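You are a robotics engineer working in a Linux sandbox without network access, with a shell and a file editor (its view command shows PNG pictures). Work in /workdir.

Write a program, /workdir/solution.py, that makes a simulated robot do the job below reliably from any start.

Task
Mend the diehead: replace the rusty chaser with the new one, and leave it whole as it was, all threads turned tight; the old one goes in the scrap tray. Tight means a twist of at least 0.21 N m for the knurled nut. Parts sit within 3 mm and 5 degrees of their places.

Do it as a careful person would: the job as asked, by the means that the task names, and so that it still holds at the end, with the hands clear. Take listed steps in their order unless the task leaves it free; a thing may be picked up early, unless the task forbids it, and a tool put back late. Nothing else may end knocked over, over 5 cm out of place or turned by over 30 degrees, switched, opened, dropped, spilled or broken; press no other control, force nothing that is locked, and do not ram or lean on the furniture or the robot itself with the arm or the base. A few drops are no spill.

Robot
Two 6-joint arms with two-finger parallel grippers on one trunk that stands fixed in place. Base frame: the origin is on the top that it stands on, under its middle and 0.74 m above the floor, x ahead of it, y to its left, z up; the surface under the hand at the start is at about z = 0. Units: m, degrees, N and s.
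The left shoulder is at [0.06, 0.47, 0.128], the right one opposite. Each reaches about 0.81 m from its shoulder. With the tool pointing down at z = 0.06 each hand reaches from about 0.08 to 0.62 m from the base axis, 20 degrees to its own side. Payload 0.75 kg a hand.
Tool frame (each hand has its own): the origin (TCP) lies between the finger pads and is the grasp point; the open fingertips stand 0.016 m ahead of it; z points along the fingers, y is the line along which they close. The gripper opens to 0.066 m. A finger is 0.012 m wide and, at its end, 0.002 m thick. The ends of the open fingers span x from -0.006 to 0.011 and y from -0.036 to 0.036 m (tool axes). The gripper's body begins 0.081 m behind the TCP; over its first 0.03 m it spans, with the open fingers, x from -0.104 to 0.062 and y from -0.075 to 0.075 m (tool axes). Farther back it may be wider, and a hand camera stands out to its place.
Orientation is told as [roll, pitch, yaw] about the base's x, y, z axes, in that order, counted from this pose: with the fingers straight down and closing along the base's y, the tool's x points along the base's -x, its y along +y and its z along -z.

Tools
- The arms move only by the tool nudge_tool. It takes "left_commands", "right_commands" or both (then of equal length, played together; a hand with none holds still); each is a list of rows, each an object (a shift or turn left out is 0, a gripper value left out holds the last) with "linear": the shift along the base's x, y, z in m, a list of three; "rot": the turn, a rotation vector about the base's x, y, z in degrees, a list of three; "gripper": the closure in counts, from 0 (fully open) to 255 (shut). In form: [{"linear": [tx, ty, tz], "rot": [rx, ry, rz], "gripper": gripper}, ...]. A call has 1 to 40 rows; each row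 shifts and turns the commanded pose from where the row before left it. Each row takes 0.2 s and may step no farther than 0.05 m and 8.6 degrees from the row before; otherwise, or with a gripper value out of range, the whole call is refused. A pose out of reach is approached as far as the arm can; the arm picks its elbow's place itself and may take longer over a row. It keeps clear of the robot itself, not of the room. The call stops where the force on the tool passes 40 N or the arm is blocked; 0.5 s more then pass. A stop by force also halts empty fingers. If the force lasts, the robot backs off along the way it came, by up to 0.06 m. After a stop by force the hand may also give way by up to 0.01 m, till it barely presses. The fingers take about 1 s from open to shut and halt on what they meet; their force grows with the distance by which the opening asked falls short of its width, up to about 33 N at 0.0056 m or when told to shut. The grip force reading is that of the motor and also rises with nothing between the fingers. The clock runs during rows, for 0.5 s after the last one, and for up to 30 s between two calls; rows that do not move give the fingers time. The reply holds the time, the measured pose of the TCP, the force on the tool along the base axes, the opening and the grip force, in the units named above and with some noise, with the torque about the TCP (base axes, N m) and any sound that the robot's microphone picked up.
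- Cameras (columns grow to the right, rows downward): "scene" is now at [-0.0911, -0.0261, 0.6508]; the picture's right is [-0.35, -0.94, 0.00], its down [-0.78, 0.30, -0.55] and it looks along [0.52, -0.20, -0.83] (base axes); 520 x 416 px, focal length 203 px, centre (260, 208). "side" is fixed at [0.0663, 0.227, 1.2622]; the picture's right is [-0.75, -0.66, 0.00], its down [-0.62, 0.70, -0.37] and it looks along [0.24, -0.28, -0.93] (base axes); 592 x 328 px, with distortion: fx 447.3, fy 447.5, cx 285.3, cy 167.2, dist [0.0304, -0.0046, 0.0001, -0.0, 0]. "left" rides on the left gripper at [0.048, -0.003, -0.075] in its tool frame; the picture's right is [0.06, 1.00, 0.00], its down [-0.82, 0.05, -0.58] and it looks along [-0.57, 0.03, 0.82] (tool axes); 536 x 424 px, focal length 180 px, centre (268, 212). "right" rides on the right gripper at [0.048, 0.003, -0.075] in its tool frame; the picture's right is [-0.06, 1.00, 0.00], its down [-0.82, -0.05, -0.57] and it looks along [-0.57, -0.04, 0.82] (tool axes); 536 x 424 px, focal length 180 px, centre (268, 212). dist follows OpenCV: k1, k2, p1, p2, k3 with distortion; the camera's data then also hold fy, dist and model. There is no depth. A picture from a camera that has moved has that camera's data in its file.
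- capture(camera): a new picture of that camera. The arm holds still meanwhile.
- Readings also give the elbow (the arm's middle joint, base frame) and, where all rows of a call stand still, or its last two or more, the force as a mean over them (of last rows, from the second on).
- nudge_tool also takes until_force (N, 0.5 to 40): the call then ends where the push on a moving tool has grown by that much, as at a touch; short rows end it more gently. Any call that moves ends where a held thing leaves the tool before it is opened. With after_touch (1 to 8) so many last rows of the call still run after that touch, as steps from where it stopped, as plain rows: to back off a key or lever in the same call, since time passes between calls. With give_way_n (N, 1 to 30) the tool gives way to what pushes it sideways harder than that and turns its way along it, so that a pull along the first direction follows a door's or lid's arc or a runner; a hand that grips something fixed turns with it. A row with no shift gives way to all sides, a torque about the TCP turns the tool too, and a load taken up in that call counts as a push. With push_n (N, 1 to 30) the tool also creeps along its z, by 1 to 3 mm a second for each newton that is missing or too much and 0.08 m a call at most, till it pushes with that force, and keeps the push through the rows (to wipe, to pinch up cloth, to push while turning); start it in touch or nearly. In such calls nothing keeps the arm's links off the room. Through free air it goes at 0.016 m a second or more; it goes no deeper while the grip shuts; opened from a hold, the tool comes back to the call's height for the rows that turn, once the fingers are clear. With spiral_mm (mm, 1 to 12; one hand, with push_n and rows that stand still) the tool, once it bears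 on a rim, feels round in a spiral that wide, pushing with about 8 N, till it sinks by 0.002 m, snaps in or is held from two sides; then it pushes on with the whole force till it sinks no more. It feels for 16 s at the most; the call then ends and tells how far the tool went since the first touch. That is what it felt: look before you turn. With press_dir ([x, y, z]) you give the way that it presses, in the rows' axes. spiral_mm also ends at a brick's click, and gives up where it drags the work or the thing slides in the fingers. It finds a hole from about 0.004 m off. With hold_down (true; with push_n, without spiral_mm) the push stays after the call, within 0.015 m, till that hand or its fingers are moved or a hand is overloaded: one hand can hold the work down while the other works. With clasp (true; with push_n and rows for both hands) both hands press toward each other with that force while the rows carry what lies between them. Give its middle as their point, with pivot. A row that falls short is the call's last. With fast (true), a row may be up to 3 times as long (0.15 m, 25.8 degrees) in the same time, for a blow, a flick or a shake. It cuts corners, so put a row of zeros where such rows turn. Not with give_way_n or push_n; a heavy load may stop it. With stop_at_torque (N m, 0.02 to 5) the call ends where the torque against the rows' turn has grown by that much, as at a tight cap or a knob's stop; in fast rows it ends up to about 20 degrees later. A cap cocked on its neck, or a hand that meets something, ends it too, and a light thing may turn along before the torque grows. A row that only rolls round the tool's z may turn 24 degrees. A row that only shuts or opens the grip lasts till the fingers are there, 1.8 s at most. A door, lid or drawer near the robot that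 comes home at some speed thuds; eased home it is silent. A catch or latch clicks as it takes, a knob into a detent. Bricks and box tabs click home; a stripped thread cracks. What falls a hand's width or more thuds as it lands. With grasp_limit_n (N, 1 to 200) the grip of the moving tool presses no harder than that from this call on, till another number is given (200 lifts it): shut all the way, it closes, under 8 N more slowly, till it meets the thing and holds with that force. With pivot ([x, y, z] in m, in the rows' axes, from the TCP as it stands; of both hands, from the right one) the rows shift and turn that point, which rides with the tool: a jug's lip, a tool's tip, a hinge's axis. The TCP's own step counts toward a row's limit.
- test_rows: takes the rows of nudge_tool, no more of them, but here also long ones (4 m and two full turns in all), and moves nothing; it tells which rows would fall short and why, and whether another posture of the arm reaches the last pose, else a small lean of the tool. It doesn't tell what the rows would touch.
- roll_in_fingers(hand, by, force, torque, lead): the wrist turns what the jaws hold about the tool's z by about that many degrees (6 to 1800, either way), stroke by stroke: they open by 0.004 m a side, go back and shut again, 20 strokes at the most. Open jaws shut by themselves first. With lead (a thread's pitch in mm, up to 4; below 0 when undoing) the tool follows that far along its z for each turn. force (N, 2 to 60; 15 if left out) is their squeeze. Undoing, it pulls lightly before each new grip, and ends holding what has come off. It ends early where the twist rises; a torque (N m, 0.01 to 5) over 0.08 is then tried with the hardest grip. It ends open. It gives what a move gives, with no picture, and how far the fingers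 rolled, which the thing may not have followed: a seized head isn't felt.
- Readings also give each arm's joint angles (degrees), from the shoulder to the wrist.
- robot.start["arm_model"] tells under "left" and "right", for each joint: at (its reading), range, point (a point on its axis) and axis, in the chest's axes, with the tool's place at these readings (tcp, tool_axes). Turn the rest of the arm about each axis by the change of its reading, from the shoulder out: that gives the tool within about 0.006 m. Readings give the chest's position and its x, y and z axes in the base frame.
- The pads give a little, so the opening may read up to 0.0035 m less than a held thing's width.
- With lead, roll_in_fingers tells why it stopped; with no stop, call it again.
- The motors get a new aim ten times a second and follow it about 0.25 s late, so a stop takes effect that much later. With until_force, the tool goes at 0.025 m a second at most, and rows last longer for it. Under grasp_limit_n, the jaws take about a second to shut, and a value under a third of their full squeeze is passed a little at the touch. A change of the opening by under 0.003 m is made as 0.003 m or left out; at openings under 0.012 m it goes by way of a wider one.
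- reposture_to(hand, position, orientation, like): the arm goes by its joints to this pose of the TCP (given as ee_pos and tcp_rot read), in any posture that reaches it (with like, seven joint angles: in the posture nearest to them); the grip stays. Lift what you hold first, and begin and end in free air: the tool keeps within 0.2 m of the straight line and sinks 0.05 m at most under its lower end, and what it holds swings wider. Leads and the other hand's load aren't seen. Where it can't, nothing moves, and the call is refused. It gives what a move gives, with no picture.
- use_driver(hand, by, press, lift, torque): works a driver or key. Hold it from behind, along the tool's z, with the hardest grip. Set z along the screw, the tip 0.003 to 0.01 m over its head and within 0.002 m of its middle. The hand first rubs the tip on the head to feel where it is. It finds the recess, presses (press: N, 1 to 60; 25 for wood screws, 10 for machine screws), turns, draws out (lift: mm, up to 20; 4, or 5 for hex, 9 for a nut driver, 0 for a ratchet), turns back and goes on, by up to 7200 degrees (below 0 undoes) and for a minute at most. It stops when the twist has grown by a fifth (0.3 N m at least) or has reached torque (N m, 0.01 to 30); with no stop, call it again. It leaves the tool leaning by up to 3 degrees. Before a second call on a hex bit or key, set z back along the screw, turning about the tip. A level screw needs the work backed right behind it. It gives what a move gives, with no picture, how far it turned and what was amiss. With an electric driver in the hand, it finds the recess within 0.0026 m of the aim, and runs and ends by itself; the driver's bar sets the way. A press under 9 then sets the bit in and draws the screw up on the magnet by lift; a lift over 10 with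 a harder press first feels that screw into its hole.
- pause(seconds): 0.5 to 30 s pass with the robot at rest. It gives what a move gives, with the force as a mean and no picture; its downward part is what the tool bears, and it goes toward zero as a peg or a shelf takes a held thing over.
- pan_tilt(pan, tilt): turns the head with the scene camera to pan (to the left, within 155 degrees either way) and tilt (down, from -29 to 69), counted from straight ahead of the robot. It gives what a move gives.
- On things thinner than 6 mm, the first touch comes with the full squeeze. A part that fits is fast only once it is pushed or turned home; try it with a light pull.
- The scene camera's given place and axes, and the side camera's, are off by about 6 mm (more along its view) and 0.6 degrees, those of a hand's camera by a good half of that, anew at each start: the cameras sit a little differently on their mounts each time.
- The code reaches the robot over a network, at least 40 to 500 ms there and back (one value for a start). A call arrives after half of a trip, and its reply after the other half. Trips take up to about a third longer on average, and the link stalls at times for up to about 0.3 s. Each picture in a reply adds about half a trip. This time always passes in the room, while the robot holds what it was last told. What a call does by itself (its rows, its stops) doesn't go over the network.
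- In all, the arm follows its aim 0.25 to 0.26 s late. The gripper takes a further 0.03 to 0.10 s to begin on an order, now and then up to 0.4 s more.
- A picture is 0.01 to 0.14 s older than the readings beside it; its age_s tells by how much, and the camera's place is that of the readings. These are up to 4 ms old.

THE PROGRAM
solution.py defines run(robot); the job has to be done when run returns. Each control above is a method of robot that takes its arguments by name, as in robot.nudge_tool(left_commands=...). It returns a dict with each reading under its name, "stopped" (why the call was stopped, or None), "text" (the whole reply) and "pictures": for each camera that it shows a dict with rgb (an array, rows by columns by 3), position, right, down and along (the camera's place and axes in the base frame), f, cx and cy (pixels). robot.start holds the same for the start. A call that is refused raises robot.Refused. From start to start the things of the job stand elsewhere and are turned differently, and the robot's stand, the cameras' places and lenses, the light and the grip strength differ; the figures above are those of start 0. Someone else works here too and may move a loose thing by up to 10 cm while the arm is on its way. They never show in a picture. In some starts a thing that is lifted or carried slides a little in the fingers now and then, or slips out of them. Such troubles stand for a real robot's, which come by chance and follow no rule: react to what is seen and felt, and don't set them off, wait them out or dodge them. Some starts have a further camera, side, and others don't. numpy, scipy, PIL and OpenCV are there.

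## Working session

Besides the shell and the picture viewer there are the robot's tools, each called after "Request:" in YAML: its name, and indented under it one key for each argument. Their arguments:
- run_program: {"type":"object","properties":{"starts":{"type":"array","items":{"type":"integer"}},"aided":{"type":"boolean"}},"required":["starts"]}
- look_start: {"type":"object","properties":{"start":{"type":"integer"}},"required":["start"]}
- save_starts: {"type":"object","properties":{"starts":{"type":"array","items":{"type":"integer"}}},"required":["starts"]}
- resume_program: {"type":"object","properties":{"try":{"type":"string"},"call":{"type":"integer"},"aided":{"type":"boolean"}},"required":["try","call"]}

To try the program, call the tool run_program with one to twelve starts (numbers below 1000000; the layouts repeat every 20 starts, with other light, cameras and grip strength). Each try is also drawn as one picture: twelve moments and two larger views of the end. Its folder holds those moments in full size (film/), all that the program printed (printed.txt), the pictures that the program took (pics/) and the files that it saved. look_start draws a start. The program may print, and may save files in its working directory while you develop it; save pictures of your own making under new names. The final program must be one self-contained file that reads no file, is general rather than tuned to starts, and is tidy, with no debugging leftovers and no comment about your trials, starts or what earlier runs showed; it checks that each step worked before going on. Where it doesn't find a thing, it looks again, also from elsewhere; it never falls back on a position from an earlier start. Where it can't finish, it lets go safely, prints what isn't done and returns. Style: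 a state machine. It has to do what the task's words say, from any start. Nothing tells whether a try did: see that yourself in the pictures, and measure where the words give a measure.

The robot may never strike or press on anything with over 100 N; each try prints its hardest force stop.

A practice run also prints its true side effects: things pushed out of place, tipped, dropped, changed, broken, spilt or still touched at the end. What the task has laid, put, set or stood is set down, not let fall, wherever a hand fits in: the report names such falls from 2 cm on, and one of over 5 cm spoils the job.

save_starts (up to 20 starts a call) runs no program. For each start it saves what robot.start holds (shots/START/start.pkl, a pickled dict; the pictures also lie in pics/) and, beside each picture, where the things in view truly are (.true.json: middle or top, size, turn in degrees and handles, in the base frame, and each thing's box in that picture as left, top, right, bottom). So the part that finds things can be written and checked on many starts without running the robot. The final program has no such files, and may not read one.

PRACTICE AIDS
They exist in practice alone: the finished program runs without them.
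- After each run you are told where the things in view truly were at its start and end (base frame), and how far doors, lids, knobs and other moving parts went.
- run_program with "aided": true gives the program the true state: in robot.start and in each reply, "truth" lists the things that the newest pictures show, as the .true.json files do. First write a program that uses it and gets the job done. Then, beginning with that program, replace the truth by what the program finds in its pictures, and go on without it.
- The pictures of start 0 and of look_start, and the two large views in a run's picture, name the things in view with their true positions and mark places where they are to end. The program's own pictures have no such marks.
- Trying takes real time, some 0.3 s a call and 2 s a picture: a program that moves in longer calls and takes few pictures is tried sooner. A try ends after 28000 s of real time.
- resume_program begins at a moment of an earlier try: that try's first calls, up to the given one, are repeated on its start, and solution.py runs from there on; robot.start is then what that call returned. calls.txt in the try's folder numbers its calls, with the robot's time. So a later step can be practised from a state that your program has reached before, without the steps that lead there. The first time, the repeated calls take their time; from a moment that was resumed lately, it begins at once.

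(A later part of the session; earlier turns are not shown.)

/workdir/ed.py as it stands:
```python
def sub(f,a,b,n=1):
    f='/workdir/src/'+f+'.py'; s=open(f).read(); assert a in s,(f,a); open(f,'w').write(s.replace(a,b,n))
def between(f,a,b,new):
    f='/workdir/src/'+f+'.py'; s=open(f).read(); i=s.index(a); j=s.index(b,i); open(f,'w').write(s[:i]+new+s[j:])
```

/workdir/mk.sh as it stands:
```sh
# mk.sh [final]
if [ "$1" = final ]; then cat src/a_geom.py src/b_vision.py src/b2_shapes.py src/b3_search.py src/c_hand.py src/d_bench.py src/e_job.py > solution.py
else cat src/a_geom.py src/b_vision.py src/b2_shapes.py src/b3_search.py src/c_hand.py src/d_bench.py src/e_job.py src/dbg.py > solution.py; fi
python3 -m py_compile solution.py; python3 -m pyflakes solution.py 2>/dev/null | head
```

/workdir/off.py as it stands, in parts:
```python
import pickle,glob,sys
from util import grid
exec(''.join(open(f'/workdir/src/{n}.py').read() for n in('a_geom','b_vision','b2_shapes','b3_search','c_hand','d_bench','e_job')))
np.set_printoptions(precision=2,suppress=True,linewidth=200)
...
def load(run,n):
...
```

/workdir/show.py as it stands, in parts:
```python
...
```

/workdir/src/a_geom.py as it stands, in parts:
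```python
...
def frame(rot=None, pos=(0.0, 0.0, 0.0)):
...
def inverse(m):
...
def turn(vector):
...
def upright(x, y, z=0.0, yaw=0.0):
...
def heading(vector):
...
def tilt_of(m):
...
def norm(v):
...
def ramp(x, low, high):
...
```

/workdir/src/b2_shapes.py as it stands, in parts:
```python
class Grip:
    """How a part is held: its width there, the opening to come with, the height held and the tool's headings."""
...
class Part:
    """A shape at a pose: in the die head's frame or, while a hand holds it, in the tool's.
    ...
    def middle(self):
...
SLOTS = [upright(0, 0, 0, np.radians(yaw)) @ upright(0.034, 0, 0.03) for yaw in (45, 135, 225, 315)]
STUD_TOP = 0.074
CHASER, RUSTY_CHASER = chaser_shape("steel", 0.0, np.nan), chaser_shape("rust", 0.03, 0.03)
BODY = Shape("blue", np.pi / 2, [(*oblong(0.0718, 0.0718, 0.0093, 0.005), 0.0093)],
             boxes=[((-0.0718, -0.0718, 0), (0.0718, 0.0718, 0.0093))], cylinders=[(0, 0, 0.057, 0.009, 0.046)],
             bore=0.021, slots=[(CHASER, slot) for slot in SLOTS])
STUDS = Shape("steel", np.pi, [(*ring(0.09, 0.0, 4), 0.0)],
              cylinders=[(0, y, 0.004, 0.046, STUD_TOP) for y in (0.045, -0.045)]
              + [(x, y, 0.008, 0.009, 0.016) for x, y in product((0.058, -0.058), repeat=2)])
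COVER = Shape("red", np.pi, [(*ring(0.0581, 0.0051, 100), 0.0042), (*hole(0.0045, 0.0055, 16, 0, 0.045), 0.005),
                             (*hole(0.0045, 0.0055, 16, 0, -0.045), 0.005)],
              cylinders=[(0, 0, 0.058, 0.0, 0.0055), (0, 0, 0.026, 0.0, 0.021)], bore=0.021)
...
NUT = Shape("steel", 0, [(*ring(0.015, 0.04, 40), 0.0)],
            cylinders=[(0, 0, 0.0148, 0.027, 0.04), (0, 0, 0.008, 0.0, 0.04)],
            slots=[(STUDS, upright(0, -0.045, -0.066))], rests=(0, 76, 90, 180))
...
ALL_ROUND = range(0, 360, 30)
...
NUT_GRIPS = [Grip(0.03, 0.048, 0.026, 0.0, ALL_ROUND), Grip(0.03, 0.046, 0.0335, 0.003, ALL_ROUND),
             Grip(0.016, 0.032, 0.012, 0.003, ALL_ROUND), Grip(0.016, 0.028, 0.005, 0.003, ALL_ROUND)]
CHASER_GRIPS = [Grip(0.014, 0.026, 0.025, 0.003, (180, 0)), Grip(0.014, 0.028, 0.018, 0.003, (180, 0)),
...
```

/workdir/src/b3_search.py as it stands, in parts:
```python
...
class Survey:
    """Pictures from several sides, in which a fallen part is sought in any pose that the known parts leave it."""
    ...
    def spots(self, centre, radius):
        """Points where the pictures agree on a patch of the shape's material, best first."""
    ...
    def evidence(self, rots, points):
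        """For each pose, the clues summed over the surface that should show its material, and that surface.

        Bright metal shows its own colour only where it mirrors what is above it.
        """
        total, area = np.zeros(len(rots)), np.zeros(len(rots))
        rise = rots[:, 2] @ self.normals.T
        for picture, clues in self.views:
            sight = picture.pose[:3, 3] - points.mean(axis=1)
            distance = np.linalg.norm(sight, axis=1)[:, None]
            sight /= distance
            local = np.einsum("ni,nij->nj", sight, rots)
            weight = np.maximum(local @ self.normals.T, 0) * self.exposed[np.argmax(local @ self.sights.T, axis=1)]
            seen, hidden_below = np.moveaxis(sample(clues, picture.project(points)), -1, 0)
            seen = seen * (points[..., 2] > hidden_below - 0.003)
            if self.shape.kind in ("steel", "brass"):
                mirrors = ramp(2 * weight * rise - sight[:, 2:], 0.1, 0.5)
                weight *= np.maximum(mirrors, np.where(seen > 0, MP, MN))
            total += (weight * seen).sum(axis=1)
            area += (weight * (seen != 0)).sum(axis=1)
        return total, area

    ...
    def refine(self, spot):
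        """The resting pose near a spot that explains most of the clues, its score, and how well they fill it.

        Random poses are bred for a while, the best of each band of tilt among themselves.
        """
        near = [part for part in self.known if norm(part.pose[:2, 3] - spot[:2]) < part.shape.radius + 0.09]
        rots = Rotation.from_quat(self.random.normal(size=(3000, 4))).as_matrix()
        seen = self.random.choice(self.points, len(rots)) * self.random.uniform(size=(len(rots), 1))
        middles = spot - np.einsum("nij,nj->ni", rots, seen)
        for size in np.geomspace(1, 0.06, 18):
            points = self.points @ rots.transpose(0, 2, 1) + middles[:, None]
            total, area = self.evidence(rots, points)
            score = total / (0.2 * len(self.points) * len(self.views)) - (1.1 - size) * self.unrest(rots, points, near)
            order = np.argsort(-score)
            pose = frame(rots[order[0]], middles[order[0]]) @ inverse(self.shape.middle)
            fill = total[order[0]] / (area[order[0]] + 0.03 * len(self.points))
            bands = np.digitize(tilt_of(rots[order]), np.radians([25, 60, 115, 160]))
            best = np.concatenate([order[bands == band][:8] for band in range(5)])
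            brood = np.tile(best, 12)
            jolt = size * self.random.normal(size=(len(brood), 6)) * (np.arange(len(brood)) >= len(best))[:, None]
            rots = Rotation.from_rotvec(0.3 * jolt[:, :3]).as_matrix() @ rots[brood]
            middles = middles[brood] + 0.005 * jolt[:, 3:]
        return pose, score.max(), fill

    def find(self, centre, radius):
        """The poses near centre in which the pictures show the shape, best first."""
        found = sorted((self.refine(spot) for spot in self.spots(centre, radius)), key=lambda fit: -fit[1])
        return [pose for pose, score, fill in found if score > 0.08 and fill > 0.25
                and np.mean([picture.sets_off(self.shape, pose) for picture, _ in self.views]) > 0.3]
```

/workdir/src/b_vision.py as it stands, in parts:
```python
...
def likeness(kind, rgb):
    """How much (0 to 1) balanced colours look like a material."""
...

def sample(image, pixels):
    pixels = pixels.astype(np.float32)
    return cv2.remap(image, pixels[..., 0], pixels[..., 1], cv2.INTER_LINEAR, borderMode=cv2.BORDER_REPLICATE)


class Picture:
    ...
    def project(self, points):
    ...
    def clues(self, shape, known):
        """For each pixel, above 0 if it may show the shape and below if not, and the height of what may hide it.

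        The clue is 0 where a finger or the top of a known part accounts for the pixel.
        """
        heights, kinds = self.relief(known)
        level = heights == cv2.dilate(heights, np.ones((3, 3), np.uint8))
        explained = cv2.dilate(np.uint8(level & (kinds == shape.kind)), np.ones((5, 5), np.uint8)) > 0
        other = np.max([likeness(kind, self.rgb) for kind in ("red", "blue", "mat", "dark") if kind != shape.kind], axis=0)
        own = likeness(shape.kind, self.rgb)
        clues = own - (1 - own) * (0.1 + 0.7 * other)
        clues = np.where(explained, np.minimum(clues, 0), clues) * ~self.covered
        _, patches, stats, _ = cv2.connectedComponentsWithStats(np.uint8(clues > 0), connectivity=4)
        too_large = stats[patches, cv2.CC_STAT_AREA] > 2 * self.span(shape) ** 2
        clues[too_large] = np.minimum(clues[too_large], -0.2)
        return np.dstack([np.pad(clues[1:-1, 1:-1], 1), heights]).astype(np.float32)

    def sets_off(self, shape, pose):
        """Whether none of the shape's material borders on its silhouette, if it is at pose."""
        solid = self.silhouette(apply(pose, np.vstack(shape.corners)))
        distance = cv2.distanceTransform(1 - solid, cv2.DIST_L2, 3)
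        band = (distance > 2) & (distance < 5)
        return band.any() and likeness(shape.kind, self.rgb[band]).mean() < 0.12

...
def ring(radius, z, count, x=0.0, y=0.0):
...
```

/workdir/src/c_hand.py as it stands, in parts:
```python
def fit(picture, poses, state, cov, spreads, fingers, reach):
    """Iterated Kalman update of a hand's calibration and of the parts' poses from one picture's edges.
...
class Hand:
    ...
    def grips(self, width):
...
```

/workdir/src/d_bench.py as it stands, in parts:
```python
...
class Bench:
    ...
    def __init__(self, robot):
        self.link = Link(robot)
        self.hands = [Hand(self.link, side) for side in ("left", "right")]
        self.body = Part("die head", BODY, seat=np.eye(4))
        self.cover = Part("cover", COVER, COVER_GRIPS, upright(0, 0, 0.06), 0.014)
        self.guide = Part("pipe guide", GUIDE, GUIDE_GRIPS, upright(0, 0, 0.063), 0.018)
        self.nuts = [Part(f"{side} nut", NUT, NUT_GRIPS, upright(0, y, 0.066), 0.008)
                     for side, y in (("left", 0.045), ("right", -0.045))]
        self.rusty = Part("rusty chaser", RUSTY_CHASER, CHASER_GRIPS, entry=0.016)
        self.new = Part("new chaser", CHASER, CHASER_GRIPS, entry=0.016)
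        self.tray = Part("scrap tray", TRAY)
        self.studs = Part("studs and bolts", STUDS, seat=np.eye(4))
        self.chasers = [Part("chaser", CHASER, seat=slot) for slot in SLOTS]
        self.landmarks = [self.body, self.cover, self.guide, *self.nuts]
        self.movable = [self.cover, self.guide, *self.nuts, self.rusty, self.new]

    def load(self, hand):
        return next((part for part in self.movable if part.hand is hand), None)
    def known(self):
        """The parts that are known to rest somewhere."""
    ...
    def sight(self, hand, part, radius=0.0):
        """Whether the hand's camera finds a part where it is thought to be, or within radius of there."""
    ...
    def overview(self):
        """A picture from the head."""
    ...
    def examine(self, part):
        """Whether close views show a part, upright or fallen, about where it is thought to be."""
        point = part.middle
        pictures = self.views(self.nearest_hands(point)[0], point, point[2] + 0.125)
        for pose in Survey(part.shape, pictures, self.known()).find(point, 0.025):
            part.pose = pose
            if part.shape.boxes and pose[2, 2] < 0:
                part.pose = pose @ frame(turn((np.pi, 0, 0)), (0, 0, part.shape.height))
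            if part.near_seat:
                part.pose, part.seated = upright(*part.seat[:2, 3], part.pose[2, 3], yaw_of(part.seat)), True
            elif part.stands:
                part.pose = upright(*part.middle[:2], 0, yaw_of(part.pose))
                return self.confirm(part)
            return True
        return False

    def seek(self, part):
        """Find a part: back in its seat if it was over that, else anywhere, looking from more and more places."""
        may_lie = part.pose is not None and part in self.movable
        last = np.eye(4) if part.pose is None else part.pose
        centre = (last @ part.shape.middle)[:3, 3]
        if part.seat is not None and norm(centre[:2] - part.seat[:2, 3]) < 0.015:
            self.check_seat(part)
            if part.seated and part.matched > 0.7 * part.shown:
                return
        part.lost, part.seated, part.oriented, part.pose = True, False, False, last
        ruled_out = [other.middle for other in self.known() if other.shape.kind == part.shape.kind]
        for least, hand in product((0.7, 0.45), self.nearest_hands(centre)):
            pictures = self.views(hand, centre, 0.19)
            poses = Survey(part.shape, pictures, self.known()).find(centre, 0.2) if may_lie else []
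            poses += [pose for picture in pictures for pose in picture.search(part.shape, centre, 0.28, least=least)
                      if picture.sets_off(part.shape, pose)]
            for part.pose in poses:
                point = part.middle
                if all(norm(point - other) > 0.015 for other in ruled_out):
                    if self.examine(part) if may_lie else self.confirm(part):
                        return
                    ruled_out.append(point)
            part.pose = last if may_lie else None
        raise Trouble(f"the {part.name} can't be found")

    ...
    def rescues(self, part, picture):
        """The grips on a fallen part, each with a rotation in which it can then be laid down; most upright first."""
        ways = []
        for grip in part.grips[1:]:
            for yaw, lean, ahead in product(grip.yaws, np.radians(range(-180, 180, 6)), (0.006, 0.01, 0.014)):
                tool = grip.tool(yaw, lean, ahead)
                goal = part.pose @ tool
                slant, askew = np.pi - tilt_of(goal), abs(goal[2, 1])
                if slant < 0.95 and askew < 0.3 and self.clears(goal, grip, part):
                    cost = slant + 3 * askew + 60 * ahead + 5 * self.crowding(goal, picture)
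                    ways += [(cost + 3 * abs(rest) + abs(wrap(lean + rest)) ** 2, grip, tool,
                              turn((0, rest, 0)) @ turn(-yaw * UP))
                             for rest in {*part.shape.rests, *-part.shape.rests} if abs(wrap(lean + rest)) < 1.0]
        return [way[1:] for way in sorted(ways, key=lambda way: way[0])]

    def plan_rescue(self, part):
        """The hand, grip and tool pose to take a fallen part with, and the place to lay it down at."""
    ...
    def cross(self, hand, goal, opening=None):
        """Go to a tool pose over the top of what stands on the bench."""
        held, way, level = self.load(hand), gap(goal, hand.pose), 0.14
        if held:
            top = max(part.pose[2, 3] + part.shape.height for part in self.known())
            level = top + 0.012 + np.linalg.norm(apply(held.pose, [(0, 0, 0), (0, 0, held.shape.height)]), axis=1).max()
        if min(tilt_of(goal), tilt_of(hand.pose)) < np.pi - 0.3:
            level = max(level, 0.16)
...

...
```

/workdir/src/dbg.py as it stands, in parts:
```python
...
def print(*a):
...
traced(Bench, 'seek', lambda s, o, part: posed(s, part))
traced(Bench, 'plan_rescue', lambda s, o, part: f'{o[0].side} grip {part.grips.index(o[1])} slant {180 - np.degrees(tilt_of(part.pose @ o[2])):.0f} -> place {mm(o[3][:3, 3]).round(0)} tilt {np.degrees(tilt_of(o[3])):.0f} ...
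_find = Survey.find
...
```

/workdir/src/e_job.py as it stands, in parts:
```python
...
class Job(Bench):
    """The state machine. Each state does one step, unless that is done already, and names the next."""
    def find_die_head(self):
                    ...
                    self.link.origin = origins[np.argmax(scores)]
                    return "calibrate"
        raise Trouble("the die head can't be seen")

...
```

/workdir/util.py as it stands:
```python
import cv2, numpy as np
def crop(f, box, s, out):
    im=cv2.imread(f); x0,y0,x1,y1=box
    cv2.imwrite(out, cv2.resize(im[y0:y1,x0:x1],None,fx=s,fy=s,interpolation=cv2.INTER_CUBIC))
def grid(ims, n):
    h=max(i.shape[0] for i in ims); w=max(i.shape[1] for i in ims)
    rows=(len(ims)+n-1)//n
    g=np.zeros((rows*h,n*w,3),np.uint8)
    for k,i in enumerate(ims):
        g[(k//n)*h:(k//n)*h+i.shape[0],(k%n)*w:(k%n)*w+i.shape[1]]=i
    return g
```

```bash
cd /workdir && python3 - <<'E'
from ed import *
sub('b3_search','''                mirrors = ramp(2 * weight * rise - sight[:, 2:], 0.1, 0.5)
                weight *= np.maximum(mirrors, np.where(seen > 0, MP, MN))
''','''                weight *= np.maximum(ramp(2 * weight * rise - sight[:, 2:], 0.1, 0.5), np.where(seen > 0, 1.0, 0.3))
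''')
sub('b3_search','Bright metal shows its own colour only where it mirrors what is above it.','Bright metal is sure to show its own colour only where it mirrors what is above it.')
E
cat > t9.py <<'E'
from off import *
import time
from multiprocessing import Pool
def P(sh,pose):
    p=Part('x',sh); p.pose=pose; return p
base=[P(BODY,np.eye(4)),P(STUDS,np.eye(4)),P(COVER,upright(0,0,0.06))]+[P(CHASER,s) for s in SLOTS]
def show(run,ns,known,centre,radius=0.2,shape=NUT,name='knurled nut'):
    L=[load(run,n) for n in ns]; pics=[l[0] for l in L]; d=L[0][1]
    t0=time.time(); S=Survey(shape,pics,known); F=sorted([S.refine(s) for s in S.spots(centre,radius)],key=lambda f:-f[1])
    o=[t['centre'] for t in pickle.load(open(sorted(glob.glob(f'runs/{run}/dbg/*.pkl'))[0],'rb'))['truth'] if t['name']=='die head cover'][0]
    out=f"{run} {time.time()-t0:.0f}s "+str([(((np.array(t['centre'])-[o[0],o[1],0])*1000).round().tolist(),t['tilt']) for t in d['truth'] if t['name']==name])
    for pose,sc,fill in F[:4]: out+='\n   %.2f fill %.2f off %.1f '%(sc,fill,np.mean([p.sets_off(shape,pose) for p in pics]))+str(((pose@shape.middle)[:3,3]*1000).round())+'tilt %.0f head %.0f'%(np.degrees(np.arccos(pose[2,2])),np.degrees(heading(pose[:2,2])))
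    return out
def f(a): return show(*a)
if __name__=='__main__':
    rn=[P(NUT,upright(0,-0.045,0.066))]
    for o in Pool(2).map(f,[('024_start7',(420,422,424,426,428),base,(-0.021,0.127)),('024_start1',(513,515,517,519,521),base+[P(NUT,upright(0,0.045,0.066))],(-0.204,-0.246)),
      ('023_start17',(144,146,149,151,153),base+rn,(0,0.045))]+[('025_start17',ns,base+rn,(0,0),0.025) for ns in ([175,177,179,181,183],[197,199,201,203,205],[219,221,223,225,227])],1): print(o)
E
python3 t9.py
```

```text
024_start7 21s [([-115.0, 141.0, 13.0], 76), ([20.0, -195.0, 20.0], 0)]
   0.32 fill 0.37 off 1.0 [-118.  142.   12.]tilt 76 head -12
   0.23 fill 0.27 off 0.6 [-112.  215.   12.]tilt 76 head -109
   0.23 fill 0.29 off 0.6 [-119.  206.   12.]tilt 76 head 1
   0.23 fill 0.30 off 0.6 [-120.  204.   12.]tilt 76 head -10
024_start1 22s [([0.0, 45.0, 86.0], 0), ([-146.0, -226.0, 20.0], 180)]
   0.77 fill 0.75 off 1.0 [-145. -226.   21.]tilt 179 head 97
   0.75 fill 0.72 off 1.0 [-144. -226.   21.]tilt 178 head -7
   0.40 fill 0.44 off 0.2 [ -87. -303.   12.]tilt 76 head 117
   0.40 fill 0.44 off 0.2 [ -89. -304.   12.]tilt 76 head 119
023_start17 52s [([-2.0, 4.0, 70.0], 145), ([0.0, -45.0, 86.0], 0)]
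   0.53 fill 0.61 off 1.0 [129.  14.  15.]tilt 90 head 151
   0.37 fill 0.48 off 0.4 [ 4. -0. 62.]tilt 53 head -178
   0.32 fill 0.39 off 0.8 [-8.  4. 75.]tilt 147 head -23
   0.32 fill 0.52 off 0.2 [ 2. 10. 51.]tilt 99 head -76
025_start17 33s [([4.0, 4.0, 70.0], 149), ([0.0, -45.0, 86.0], 0)]
   0.37 fill 0.40 off 1.0 [ 5.  4. 69.]tilt 153 head -133
   0.33 fill 0.43 off 1.0 [ 5.  4. 75.]tilt 140 head -107
   0.26 fill 0.33 off 0.2 [ 3. -5. 52.]tilt 9 head 121
025_start17 33s [([4.0, 4.0, 70.0], 149), ([0.0, -45.0, 86.0], 0)]
   0.30 fill 0.39 off 1.0 [ 6.  5. 75.]tilt 142 head -99
   0.29 fill 0.38 off 1.0 [ 5.  3. 73.]tilt 139 head -132
   0.24 fill 0.29 off 0.6 [ 2.  5. 50.]tilt 28 head -80
025_start17 29s [([4.0, 4.0, 70.0], 149), ([0.0, -45.0, 86.0], 0)]
   0.29 fill 0.42 off 0.8 [ 3.  9. 61.]tilt 47 head -78
   0.29 fill 0.39 off 0.4 [-1. -4. 59.]tilt 52 head 90
   0.26 fill 0.37 off 1.0 [ 9.  0. 78.]tilt 136 head -143
```

```bash
cd /workdir && python3 show.py 024_start7 420,422,424,426,428 3 0,0,536,424 0.5
```

```text
(no output)
```

View /workdir/v/a.png

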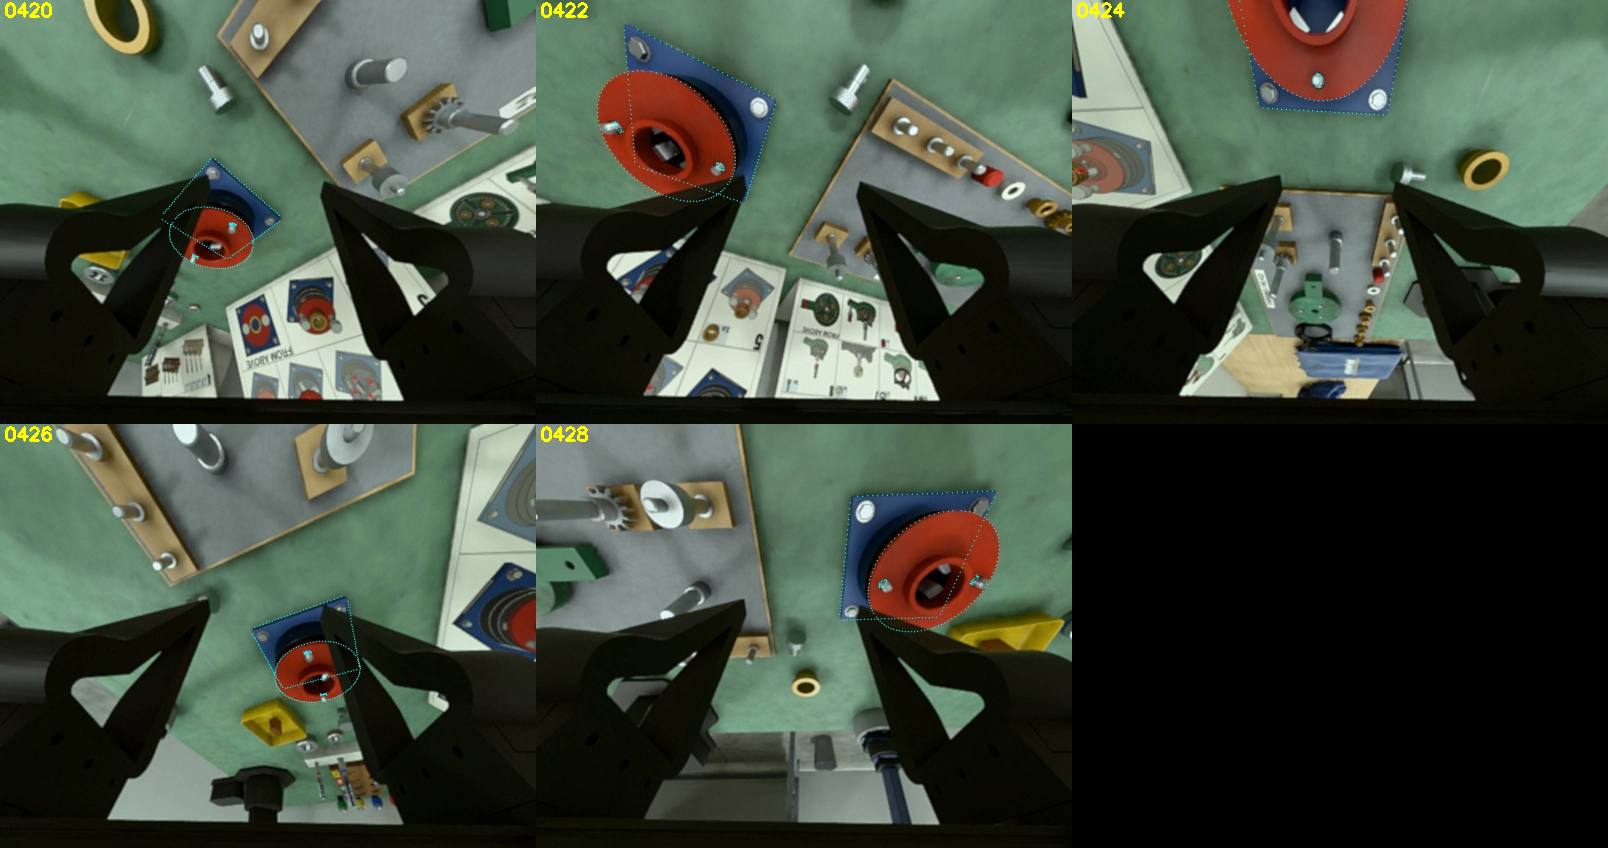

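```bash
cd /workdir && python3 - <<'E'
from ed import *
sub('b_vision','''        other = np.max([likeness(kind, self.rgb) for kind in ("red", "blue", "mat", "dark") if kind != shape.kind], axis=0)
        own = likeness(shape.kind, self.rgb)
        clues = own - (1 - own) * (0.1 + 0.7 * other)
''','''        own = likeness(shape.kind, self.rgb)
        clues = own - (1 - own) * (0.1 + 0.7 * backdrop(shape.kind, self.rgb))
''')
sub('b_vision','def sample(image','''def backdrop(kind, rgb):
    """How much colours look like what a part of that material may be seen against."""
    return np.max([likeness(other, rgb) for other in {"mat", "red", "blue", "yellow", "dark"} - {kind}], axis=0)


def sample(image''')
sub('b_vision','''Whether none of the shape's material borders on its silhouette, if it is at pose.''','''Whether mat, tray or die head surround the shape's silhouette, if it is at pose.''')
sub('b_vision','''band.any() and likeness(shape.kind, self.rgb[band]).mean() < 0.12''','''band.any() and backdrop(shape.kind, self.rgb[band]).mean() > 0.6''')
sub('b3_search','np.where(seen > 0, 1.0, 0.3))','np.where(seen > 0, 0.7, 0.25))')
sub('b3_search','in self.views]) > 0.3]','in self.views]) > 0.5]')
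sub('b3_search','''(1, 0.06, 18)''','''(1, 0.08, 22)''')
sub('b3_search','''        found = sorted((self.refine(spot) for spot in self.spots(centre, radius)), key=lambda fit: -fit[1])
''','''        found = sorted((self.refine(spot) for spot in self.spots(centre, radius)), key=lambda fit: -fit[1])
''')
E
python3 t9.py
```

```text
024_start7 30s [([-115.0, 141.0, 13.0], 76), ([20.0, -195.0, 20.0], 0)]
   0.27 fill 0.38 off 1.0 [-114.  142.   13.]tilt 76 head -12
   0.19 fill 0.27 off 0.0 [-119.  203.   12.]tilt 76 head 30
   0.18 fill 0.26 off 0.2 [-119.  204.   12.]tilt 76 head 7
   0.04 fill 0.12 off 0.2 [-125.  307.   13.]tilt 76 head -56
024_start1 20s [([0.0, 45.0, 86.0], 0), ([-146.0, -226.0, 20.0], 180)]
   0.73 fill 0.76 off 1.0 [-145. -226.   20.]tilt 179 head -78
   0.34 fill 0.39 off 0.6 [ -91. -305.   15.]tilt 90 head 150
   0.30 fill 0.36 off 0.2 [ -91. -303.   15.]tilt 90 head 128
   0.11 fill 0.23 off 0.0 [ -43. -381.   13.]tilt 76 head -175
023_start17 64s [([-2.0, 4.0, 70.0], 145), ([0.0, -45.0, 86.0], 0)]
   0.50 fill 0.62 off 1.0 [128.  10.  15.]tilt 90 head 168
   0.33 fill 0.48 off 1.0 [-2.  4. 70.]tilt 148 head -45
   0.32 fill 0.48 off 1.0 [-4.  6. 68.]tilt 153 head -46
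   0.31 fill 0.47 off 1.0 [-4.  6. 68.]tilt 153 head -54
025_start17 39s [([4.0, 4.0, 70.0], 149), ([0.0, -45.0, 86.0], 0)]
   0.30 fill 0.39 off 1.0 [ 6.  4. 69.]tilt 152 head -135
   0.26 fill 0.32 off 1.0 [ 0.  3. 47.]tilt 20 head -62
   0.23 fill 0.29 off 1.0 [ 6. -1. 53.]tilt 7 head -178
025_start17 38s [([4.0, 4.0, 70.0], 149), ([0.0, -45.0, 86.0], 0)]
   0.25 fill 0.34 off 1.0 [ 4.  4. 70.]tilt 148 head -131
   0.23 fill 0.28 off 1.0 [ 7. -1. 52.]tilt 16 head -175
   0.23 fill 0.28 off 1.0 [ 6. -3. 52.]tilt 9 head 173
025_start17 33s [([4.0, 4.0, 70.0], 149), ([0.0, -45.0, 86.0], 0)]
   0.21 fill 0.26 off 1.0 [ 6. -1. 51.]tilt 14 head -180
   0.19 fill 0.24 off 1.0 [ 5. -2. 52.]tilt 9 head 159
   0.17 fill 0.28 off 1.0 [ 5.  4. 74.]tilt 144 head -102
```

```bash
cd /workdir && python3 - <<'E'
from ed import *
sub('d_bench','''            if part.shape.boxes and pose[2, 2] < 0:
                part.pose = pose @ frame(turn((np.pi, 0, 0)), (0, 0, part.shape.height))
''','''            if not part.shape.period:
                part.pose = pose @ upright(0, 0, 0, heading(pose[2]))
            elif part.shape.boxes and pose[2, 2] < 0:
                part.pose = pose @ frame(turn((np.pi, 0, 0)), (0, 0, part.shape.height))
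''')
sub('d_bench','''    def seek(self, part):''','''    def was_clear(self, part):
        """Whether none of the bench's other things stood where a part seems to be when the job began."""
        patch = self.first_view.project(part.middle + ring(0.006, 0.0, 12)[0])
        return backdrop(part.shape.kind, sample(self.first_view.rgb, patch[None])).mean() > 0.5

    def seek(self, part):''')
sub('d_bench','''                point = part.middle
                if all(norm(point - other) > 0.015 for other in ruled_out):
''','''                point = part.middle
                likely = least < 0.5 or not may_lie or self.was_clear(part) or norm((point - centre)[:2]) < 0.03
                if likely and all(norm(point - other) > 0.015 for other in ruled_out):
''')
sub('d_bench','''        self.movable = [self.cover, self.guide, *self.nuts, self.rusty, self.new]
''','''        self.movable = [self.cover, self.guide, *self.nuts, self.rusty, self.new]
        self.first_view = None
''')
sub('e_job','''                    return "calibrate"''','''                    self.first_view = self.overview()
                    return "calibrate"''')
sub('d_bench','''        """Go to a tool pose over the top of what stands on the bench."""''','''        """Go to a tool pose over the top of what stands on the bench; a load is kept as low as its way allows."""''')
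sub('d_bench','''            top = max(part.pose[2, 3] + part.shape.height for part in self.known())
''','''            path = held.middle[:2] + np.linspace(0, 1, 50)[:, None] * way[:2]
            top = max([STUD_TOP] + [part.middle[2] + part.shape.height / 2 for part in self.known()
                                    if np.linalg.norm(path - part.middle[:2], axis=1).min() < part.shape.radius + 0.06])
''')
sub('b2_shapes','''Grip(0.016, 0.028, 0.005, 0.003, ALL_ROUND)]''','''Grip(0.016, 0.024, 0.009, 0.008, ALL_ROUND),
             Grip(0.016, 0.024, 0.009, -0.002, ALL_ROUND)]''')
E
cat > t14.py <<'E'
from off import *
import time
st=pickle.load(open('shots/17/start.pkl','rb'))
class R:
    start=st; Refused=Exception
    def capture(camera): return st
job=Job(R); job.link.origin=upright(.357,-.017); job.retire=lambda h:None
job.guide.pose=upright(0.289-.357,-0.165+.017); job.guide.seated=False; job.new.pose=upright(0.124,0.012,0,np.radians(-18)); job.tray.pose=upright(.439-.357,-.195+.017,0,np.radians(-81))
def lying(shape,c,tilt,head):
    p=frame(turn((0,0,np.radians(head)))@turn((0,np.radians(tilt),0)),c)@inverse(shape.middle)
    return p
def test(part,pose,label):
    part.lost=True; part.seated=False; keep=part.pose
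    part.pose=pose if part.shape.period else pose@upright(0,0,0,heading(pose[2])); t=time.time()
    n=len(job.rescues(part,job.overview()))
    try:
        h,g,tool,place=job.plan_rescue(part)
        print(label,n,h.side,'grip',part.grips.index(g),'slant %.0f'%(180-np.degrees(tilt_of(part.pose@tool))),'tcp',((part.pose@tool)[:3,3]*1000).round(),'-> place',(place[:3,3]*1000).round(),'tilt %.0f slant %.0f'%(np.degrees(tilt_of(place)),180-np.degrees(tilt_of(place@tool))),'%.0fs'%(time.time()-t))
    except Trouble as e: print(label,n,e,'%.0fs'%(time.time()-t))
    part.pose=keep
if __name__=='__main__':
    n=job.nuts[0]
    for c,t,h in (((.004,.004,.07),149,-133),((.006,.004,.069),152,-135),((-.002,.004,.07),148,-45),((-.004,.006,.068),153,-46)): test(n,lying(NUT,c,t,h),f'bore {t} {h}')
    test(n,lying(NUT,(-.1,.1,.02),180,0),'upside')
    for h in range(0,360,60): test(n,lying(NUT,(-.03,.11,.0125),76,h),f'lying {h}')
E
python3 t14.py
```

```text
bore 149 -133 34 right grip 4 slant 29 tcp [ 4.  4. 93.] -> place [-178. -133.    8.] tilt 76 slant 44 5s
bore 152 -135 14 right grip 4 slant 2 tcp [ 8.  6. 93.] -> place [-161. -143.   40.] tilt 180 slant 30 5s
bore 148 -45 32 right grip 3 slant 34 tcp [-5.  7. 95.] -> place [-178. -133.    8.] tilt 76 slant 38 5s
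bore 153 -46 0 the fallen left nut is out of reach 4s
upside 4133 left grip 4 slant 48 tcp [-105.   97.   34.] -> place [-225.  157.   15.] tilt 90 slant 42 14s
lying 0 553 left grip 1 slant 34 tcp [-16. 110.  22.] -> place [-225.  177.    0.] tilt 0 slant 42 2s
lying 60 452 left grip 1 slant 28 tcp [-23. 121.  22.] -> place [-225.  177.    0.] tilt 0 slant 48 2s
lying 120 454 left grip 1 slant 28 tcp [-38. 123.  26.] -> place [-225.  177.    0.] tilt 0 slant 48 3s
lying 180 604 left grip 1 slant 46 tcp [-45. 110.  22.] -> place [-225.  177.    0.] tilt 0 slant 30 2s
lying 240 366 left grip 1 slant 2 tcp [-35. 101.  22.] -> place [-206.  177.    8.] tilt 76 slant 2 2s
lying 300 396 left grip 1 slant 2 tcp [-22.  96.  22.] -> place [-244.  177.    8.] tilt 76 slant 2 2s
```

```bash
cd /workdir && python3 - <<'E'
from ed import *
sub('d_bench','''        for grip in part.grips[1:]:''','''        for rank, grip in enumerate(part.grips[1:]):''')
sub('d_bench','''cost = slant + 3 * askew + 60 * ahead + 5''','''cost = 0.2 * rank + slant + 3 * askew + 60 * ahead + 5''')
E
cat > stress.txt <<'E'
{
0.3403: [('remove_nuts','left nut','lift',(-0.01,0.015,0.003),(0,0,0)), ('fit_guide','pipe guide','lift',(0,0,0.02),(45,0,0))],
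0.3239: [('scrap_rusty_chaser','rusty chaser','lift',(0,0,0.012),(0,0,0)), ('fit_nuts','right nut','lift',(0,0,0.02),(0,35,0))],
0.3339: [('fit_new_chaser','new chaser','lift',(0,0,0.02),(30,20,0))],
0.282: [('remove_guide','pipe guide','lift',(0.008,0,0.012),(0,0,0)), ('remove_cover','cover','lift',(0.003,0.003,0.012),(0,0,0))],
}
E
sh mk.sh
```

```text
(no output)
```

Request:
run_program:
  starts: [0,1,2,3]
  aided: true

```text
start 0: the program ran to its end; ended at 2537 s after 1023 calls; force stops 0; side effects: none; picture: runs/026_start0/film.png
truly, at the start (base frame, m): chaser middle [0.381, -0.091, 0.045], turned -45.0 degrees; chaser middle [0.381, -0.043, 0.045], turned 45.0 degrees; new chaser middle [0.265, -0.078, 0.015], turned -21.0 degrees; die head cover middle [0.357, -0.067, 0.07], turned -90.0 degrees; pipe guide middle [0.357, -0.067, 0.077], turned -90.0 degrees; knurled nut middle [0.357, -0.022, 0.086], turned -90.0 degrees; knurled nut middle [0.357, -0.112, 0.086], turned -90.0 degrees; scrap tray top [0.405, -0.219, 0.004], turned 15.0 degrees; stop rod middle [0.424, 0.15, 0.059], turned -90.0 degrees; taper shank middle [0.337, 0.19, 0.047], turned -90.0 degrees; planet pin middle [0.25, 0.135, 0.036], turned -90.0 degrees; planet pin middle [0.25, 0.182, 0.036], turned -90.0 degrees; sun gear spindle middle [0.424, 0.23, 0.058], turned -90.0 degrees; scrap tray middle [0.405, -0.219, 0.015], turned 15.0 degrees; planet pin middle [0.25, 0.229, 0.036], turned -90.0 degrees; blue banded die middle [0.27, -0.36, 0.011], turned -90.0 degrees
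truly, at the end (base frame, m): new chaser middle [0.333, -0.043, 0.045], turned 135.0 degrees; chaser middle [0.333, -0.091, 0.045], turned -135.0 degrees; die head cover middle [0.357, -0.067, 0.07], turned -90.0 degrees; pipe guide middle [0.216, -0.083, 0.014], turned -89.0 degrees; knurled nut middle [0.357, -0.022, 0.086], turned -136.0 degrees; knurled nut middle [0.357, -0.112, 0.086], turned -153.0 degrees; rusty chaser middle [0.406, -0.219, 0.019], turned 15.0 degrees; scrap tray top [0.405, -0.219, 0.004], turned 15.0 degrees; red ringed tap middle [0.272, -0.444, 0.054], turned -90.0 degrees; blue ringed tap middle [0.337, -0.444, 0.064], turned -90.0 degrees; flanged bush middle [0.25, 0.396, 0.021], turned -90.0 degrees; thrust collar middle [0.25, 0.338, 0.016], turned -90.0 degrees; rod buffer middle [0.25, 0.282, 0.023], turned -90.0 degrees; blue banded die middle [0.27, -0.36, 0.011], turned -90.0 degrees; planet pin middle [0.25, 0.229, 0.036], turned -90.0 degrees; planet gear middle [0.252, 0.46, 0.023], turned -68.0 degrees
[158] INJECTED drop of left nut [ -6.  64. 125.]
[164] remove_nuts: the left nut has left the fingers
[164] LOST left nut last [-3. 66.] [([-8.0, 78.0, 17.0], -2.0, 97), ([0.0, -45.0, 86.0], -90.0, 0)]
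[703] INJECTED drop of pipe guide [-145.  -80.   72.]
[709] fit_guide: the pipe guide has left the fingers
[709] LOST pipe guide last [-144.  -68.] [([-143.0, -20.0, 14.0], -89.0, 0)]
[747] fit_guide: the fingers didn't close on the pipe guide
[749] LOST pipe guide last [-143.  -19.] [([-143.0, -20.0, 14.0], -89.0, 0)]
[781] fit_guide: the fingers didn't close on the pipe guide
[783] LOST pipe guide last [-143.  -18.] [([-143.0, -18.0, 14.0], -89.0, 0)]
[813] fit_guide: the fingers didn't close on the pipe guide
[815] LOST pipe guide last [-144.  -17.] [([-143.0, -17.0, 14.0], -89.0, 0)]
[845] fit_guide: the fingers didn't close on the pipe guide
[847] LOST pipe guide last [-144.  -16.] [([-144.0, -17.0, 14.0], -89.0, 0)]
[877] fit_guide: the fingers didn't close on the pipe guide
[879] LOST pipe guide last [-144.  -16.] [([-143.0, -16.0, 14.0], -89.0, 0)]
[921] fit_guide: the fingers didn't close on the pipe guide
[923] LOST pipe guide last [-143.  -16.] [([-143.0, -16.0, 14.0], -89.0, 0)]
[953] fit_guide: the fingers didn't close on the pipe guide
[955] LOST pipe guide last [-142.  -17.] [([-142.0, -17.0, 14.0], -89.0, 0)]
[985] fit_guide: the fingers didn't close on the pipe guide
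[987] LOST pipe guide last [-142.  -17.] [([-142.0, -16.0, 14.0], -89.0, 0)]
[1017] fit_guide: the fingers didn't close on the pipe guide
[1023] Not done: the pipe guide isn't fitted to the mended die head.
[1023] END None t=2537 cpu=647

start 1: the program ran to its end; ended at 1350 s after 514 calls; force stops 2, the hardest at 44 N; side effects: none; picture: runs/026_start1/film.png
truly, at the start (base frame, m): chaser middle [0.381, -0.041, 0.045], turned -45.0 degrees; chaser middle [0.381, 0.007, 0.045], turned 45.0 degrees; new chaser middle [0.414, 0.11, 0.015], turned -137.0 degrees; die head cover middle [0.357, -0.017, 0.07], turned -90.0 degrees; pipe guide middle [0.357, -0.017, 0.077], turned -90.0 degrees; knurled nut middle [0.357, 0.028, 0.086], turned -90.0 degrees; knurled nut middle [0.357, -0.062, 0.086], turned -90.0 degrees; scrap tray top [0.269, -0.188, 0.004], turned -77.0 degrees; stop rod middle [0.424, 0.2, 0.059], turned -90.0 degrees; planet pin middle [0.25, 0.185, 0.036], turned -90.0 degrees; taper shank middle [0.337, 0.24, 0.047], turned -90.0 degrees; planet pin middle [0.25, 0.232, 0.036], turned -90.0 degrees; sun gear spindle middle [0.424, 0.28, 0.058], turned -90.0 degrees; planet pin middle [0.25, 0.279, 0.036], turned -90.0 degrees; scrap tray middle [0.269, -0.188, 0.015], turned -77.0 degrees; rod buffer middle [0.25, 0.332, 0.023], turned -90.0 degrees
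truly, at the end (base frame, m): chaser middle [0.381, 0.007, 0.045], turned 45.0 degrees; new chaser middle [0.414, 0.11, 0.015], turned -137.0 degrees; die head cover middle [0.357, -0.017, 0.071], turned -90.0 degrees; pipe guide middle [0.124, -0.167, 0.014], turned -90.0 degrees; knurled nut middle [0.145, 0.155, 0.02], turned -8.0 degrees; knurled nut middle [0.418, -0.154, 0.02], turned 158.0 degrees; scrap tray top [0.268, -0.188, 0.004], turned -77.0 degrees; red ringed tap middle [0.272, -0.394, 0.054], turned -90.0 degrees; blue ringed tap middle [0.337, -0.394, 0.064], turned -90.0 degrees; rod buffer middle [0.25, 0.332, 0.023], turned -90.0 degrees; planet pin middle [0.25, 0.279, 0.036], turned -90.0 degrees; thrust collar middle [0.25, 0.388, 0.016], turned -90.0 degrees; flanged bush middle [0.25, 0.446, 0.021], turned -90.0 degrees; planet pin middle [0.25, 0.232, 0.036], turned -90.0 degrees; blue banded die middle [0.27, -0.31, 0.011], turned -90.0 degrees; taper shank middle [0.337, 0.24, 0.047], turned -90.0 degrees
[263] remove_nuts: the right hand was stopped: stopped in row 5 (right hand): the held thing left the tool; the commanded pose is now the measured one
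[263] LOST right nut last [ -77. -122.] [([-212.0, 172.0, 20.0], -8.0, 0), ([4.0, -44.0, 113.0], 34.0, 1)]
[292] remove_nuts: the right hand was stopped: stopped in row 2 (right hand): the force on the tool passed its limit at 44 N (the readings are from after the stop); the commanded pose is now the measured one
[292] LOST right nut last [ -12. -292.] [([-212.0, 172.0, 20.0], -8.0, 0), ([53.0, -145.0, 20.0], 157.0, 180)]
[322] remove_nuts: the right hand was stopped: stopped in row 2 (right hand): the force on the tool passed its limit at 42 N (the readings are from after the stop); the commanded pose is now the measured one
[322] LOST right nut last [ -15. -294.] [([-212.0, 172.0, 20.0], -8.0, 0), ([57.0, -141.0, 20.0], 158.0, 180)]
[356] remove_nuts: the fingers didn't close on the right nut
[358] LOST right nut last [ -15. -292.] [([-212.0, 172.0, 20.0], -8.0, 0), ([60.0, -139.0, 20.0], 158.0, 180)]
[388] remove_nuts: the fingers didn't close on the right nut
[390] LOST right nut last [ -14. -293.] [([-212.0, 172.0, 20.0], -8.0, 0), ([60.0, -139.0, 20.0], 158.0, 180)]
[413] remove_nuts: the right hand can't get near [-0.007 -0.285  0.16 ]
[413] LOST right nut last [ -14. -292.] [([-212.0, 172.0, 20.0], -8.0, 0), ([61.0, -137.0, 20.0], 158.0, 180)]
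[435] remove_nuts: the right hand can't get near [-0.004 -0.291  0.16 ]
[435] LOST right nut last [ -13. -293.] [([-212.0, 172.0, 20.0], -8.0, 0), ([61.0, -137.0, 20.0], 158.0, 180)]
[457] remove_nuts: the right hand can't get near [-0.006 -0.29   0.16 ]
[457] LOST right nut last [ -15. -293.] [([-212.0, 172.0, 20.0], -8.0, 0), ([61.0, -137.0, 20.0], 158.0, 180)]
[479] remove_nuts: the right hand can't get near [-0.012 -0.291  0.16 ]
[479] LOST right nut last [ -13. -294.] [([-212.0, 172.0, 20.0], -8.0, 0), ([61.0, -137.0, 20.0], 158.0, 180)]
[508] remove_nuts: the fingers didn't close on the right nut
[514] Not done: the cover isn't fitted to the mended die head.
[514] Not done: the pipe guide isn't fitted to the mended die head.
[514] Not done: the left nut isn't fitted to the mended die head.
[514] Not done: the right nut isn't fitted to the mended die head.
[514] Not done: the rusty chaser isn't in the scrap tray.
[514] Not done: the new chaser isn't fitted to the mended die head.
[514] END None t=1350 cpu=333

start 2: the program ran to its end; ended at 2043 s after 849 calls; force stops 0; side effects: none; picture: runs/026_start2/film.png
truly, at the start (base frame, m): chaser middle [0.381, -0.041, 0.045], turned -45.0 degrees; chaser middle [0.381, 0.007, 0.045], turned 45.0 degrees; new chaser middle [0.212, 0.079, 0.015], turned 116.0 degrees; die head cover middle [0.357, -0.017, 0.07], turned -90.0 degrees; pipe guide middle [0.357, -0.017, 0.077], turned -90.0 degrees; knurled nut middle [0.357, 0.028, 0.086], turned -90.0 degrees; knurled nut middle [0.357, -0.062, 0.086], turned -90.0 degrees; scrap tray top [0.393, -0.191, 0.004], turned -98.0 degrees; stop rod middle [0.424, 0.2, 0.059], turned -90.0 degrees; planet pin middle [0.25, 0.185, 0.036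], turned -90.0 degrees; taper shank middle [0.337, 0.24, 0.047], turned -90.0 degrees; planet pin middle [0.25, 0.232, 0.036], turned -90.0 degrees; sun gear spindle middle [0.424, 0.28, 0.058], turned -90.0 degrees; planet pin middle [0.25, 0.279, 0.036], turned -90.0 degrees; scrap tray middle [0.393, -0.191, 0.015], turned -98.0 degrees; blue ringed tap middle [0.337, -0.394, 0.064], turned -90.0 degrees
truly, at the end (base frame, m): chaser middle [0.381, -0.041, 0.045], turned -45.0 degrees; new chaser middle [0.333, 0.008, 0.045], turned 135.0 degrees; die head cover middle [0.357, -0.017, 0.07], turned -90.0 degrees; pipe guide middle [0.357, -0.017, 0.077], turned -90.0 degrees; knurled nut middle [0.357, 0.028, 0.086], turned 130.0 degrees; knurled nut middle [0.357, -0.062, 0.086], turned 125.0 degrees; rusty chaser middle [0.395, -0.191, 0.019], turned 82.0 degrees; scrap tray top [0.393, -0.191, 0.004], turned -98.0 degrees; red ringed tap middle [0.272, -0.394, 0.054], turned -90.0 degrees; blue ringed tap middle [0.337, -0.394, 0.064], turned -90.0 degrees; rod buffer middle [0.25, 0.332, 0.023], turned -90.0 degrees; planet pin middle [0.25, 0.279, 0.036], turned -90.0 degrees; thrust collar middle [0.25, 0.388, 0.016], turned -90.0 degrees; flanged bush middle [0.25, 0.446, 0.021], turned -90.0 degrees; blue banded die middle [0.27, -0.31, 0.011], turned -90.0 degrees; planet pin middle [0.25, 0.232, 0.036], turned -90.0 degrees
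[314] INJECTED drop of new chaser [-154.  105.   67.]
[320] fit_new_chaser: the new chaser has left the fingers
[320] LOST new chaser last [-158.  112.] [([-201.0, 142.0, 7.0], -116.0, 90)]
[514] fit_nuts: the left nut isn't where it was
[514] LOST left nut last [-210.  178.] [([-214.0, 192.0, 12.0], 11.0, 76), ([-191.0, -140.0, 20.0], 32.0, 0)]
[849] Done: the new chaser is in, the die head is whole and the rusty chaser is in the scrap tray.
[849] END None t=2042 cpu=165

start 3: the program ran to its end; ended at 1227 s after 456 calls; force stops 0; side effects: none; picture: runs/026_start3/film.png
truly, at the start (base frame, m): chaser middle [0.331, 0.059, 0.045], turned -45.0 degrees; chaser middle [0.331, 0.107, 0.045], turned 45.0 degrees; new chaser middle [0.17, 0.069, 0.015], turned 163.0 degrees; die head cover middle [0.307, 0.083, 0.07], turned -90.0 degrees; pipe guide middle [0.307, 0.083, 0.077], turned -90.0 degrees; knurled nut middle [0.307, 0.128, 0.086], turned -90.0 degrees; knurled nut middle [0.307, 0.038, 0.086], turned -90.0 degrees; rusty chaser middle [0.283, 0.107, 0.045], turned 135.0 degrees; scrap tray top [0.371, -0.099, 0.004], turned -98.0 degrees; scrap tray middle [0.371, -0.099, 0.015], turned -98.0 degrees; stop rod middle [0.374, 0.3, 0.059], turned -90.0 degrees; green banded die middle [0.369, -0.21, 0.009], turned -90.0 degrees; red banded die middle [0.294, -0.21, 0.007], turned -90.0 degrees; planet pin middle [0.2, 0.285, 0.036], turned -90.0 degrees; taper shank middle [0.287, 0.34, 0.047], turned -90.0 degrees; yellow banded die middle [0.444, -0.21, 0.006], turned -90.0 degrees
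truly, at the end (base frame, m): chaser middle [0.331, 0.107, 0.045], turned 45.0 degrees; new chaser middle [0.17, 0.069, 0.015], turned 163.0 degrees; chaser middle [0.283, 0.059, 0.045], turned -135.0 degrees; die head cover middle [0.307, 0.083, 0.07], turned -90.0 degrees; pipe guide middle [0.088, 0.163, 0.014], turned 39.0 degrees; knurled nut middle [0.307, 0.128, 0.086], turned -90.0 degrees; knurled nut middle [0.307, 0.038, 0.086], turned -90.0 degrees; scrap tray top [0.371, -0.099, 0.004], turned -98.0 degrees; blue ringed tap middle [0.287, -0.294, 0.064], turned -90.0 degrees; red ringed tap middle [0.222, -0.294, 0.054], turned -90.0 degrees; taper shank middle [0.287, 0.34, 0.047], turned -90.0 degrees; planet pin middle [0.2, 0.379, 0.036], turned -90.0 degrees; planet pin middle [0.2, 0.332, 0.036], turned -90.0 degrees; planet pin middle [0.2, 0.285, 0.036], turned -90.0 degrees; yellow ringed tap middle [0.352, -0.294, 0.049], turned -90.0 degrees; rod buffer middle [0.2, 0.432, 0.023], turned -90.0 degrees
[67] INJECTED drop of pipe guide [  6.   1. 117.]
[73] remove_guide: the pipe guide has left the fingers
[73] LOST pipe guide last [7. 0.] [([-3.0, 1.0, 89.0], -93.0, 27)]
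[186] remove_guide: the fingers didn't close on the pipe guide
[188] LOST pipe guide last [-219.   84.] [([-220.0, 84.0, 14.0], 38.0, 0)]
[218] remove_guide: the fingers didn't close on the pipe guide
[220] LOST pipe guide last [-218.   85.] [([-218.0, 85.0, 14.0], 39.0, 0)]
[251] remove_guide: the fingers didn't close on the pipe guide
[253] LOST pipe guide last [-219.   85.] [([-218.0, 86.0, 14.0], 38.0, 0)]
[286] remove_guide: the fingers didn't close on the pipe guide
[288] LOST pipe guide last [-219.   86.] [([-219.0, 85.0, 14.0], 38.0, 0)]
[319] remove_guide: the fingers didn't close on the pipe guide
[321] LOST pipe guide last [-220.   85.] [([-219.0, 84.0, 14.0], 38.0, 0)]
[351] remove_guide: the fingers didn't close on the pipe guide
[353] LOST pipe guide last [-221.   83.] [([-219.0, 84.0, 14.0], 38.0, 0)]
[383] remove_guide: the fingers didn't close on the pipe guide
[385] LOST pipe guide last [-220.   83.] [([-220.0, 83.0, 14.0], 38.0, 0)]
[416] remove_guide: the fingers didn't close on the pipe guide
[418] LOST pipe guide last [-219.   81.] [([-219.0, 82.0, 14.0], 39.0, 0)]
[449] remove_guide: the fingers didn't close on the pipe guide
[456] Not done: the cover isn't fitted to the mended die head.
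[456] Not done: the pipe guide isn't fitted to the mended die head.
[456] Not done: the left nut isn't fitted to the mended die head.
[456] Not done: the right nut isn't fitted to the mended die head.
[456] Not done: the rusty chaser isn't in the scrap tray.
[456] Not done: the new chaser isn't fitted to the mended die head.
[456] END None t=1227 cpu=360
```

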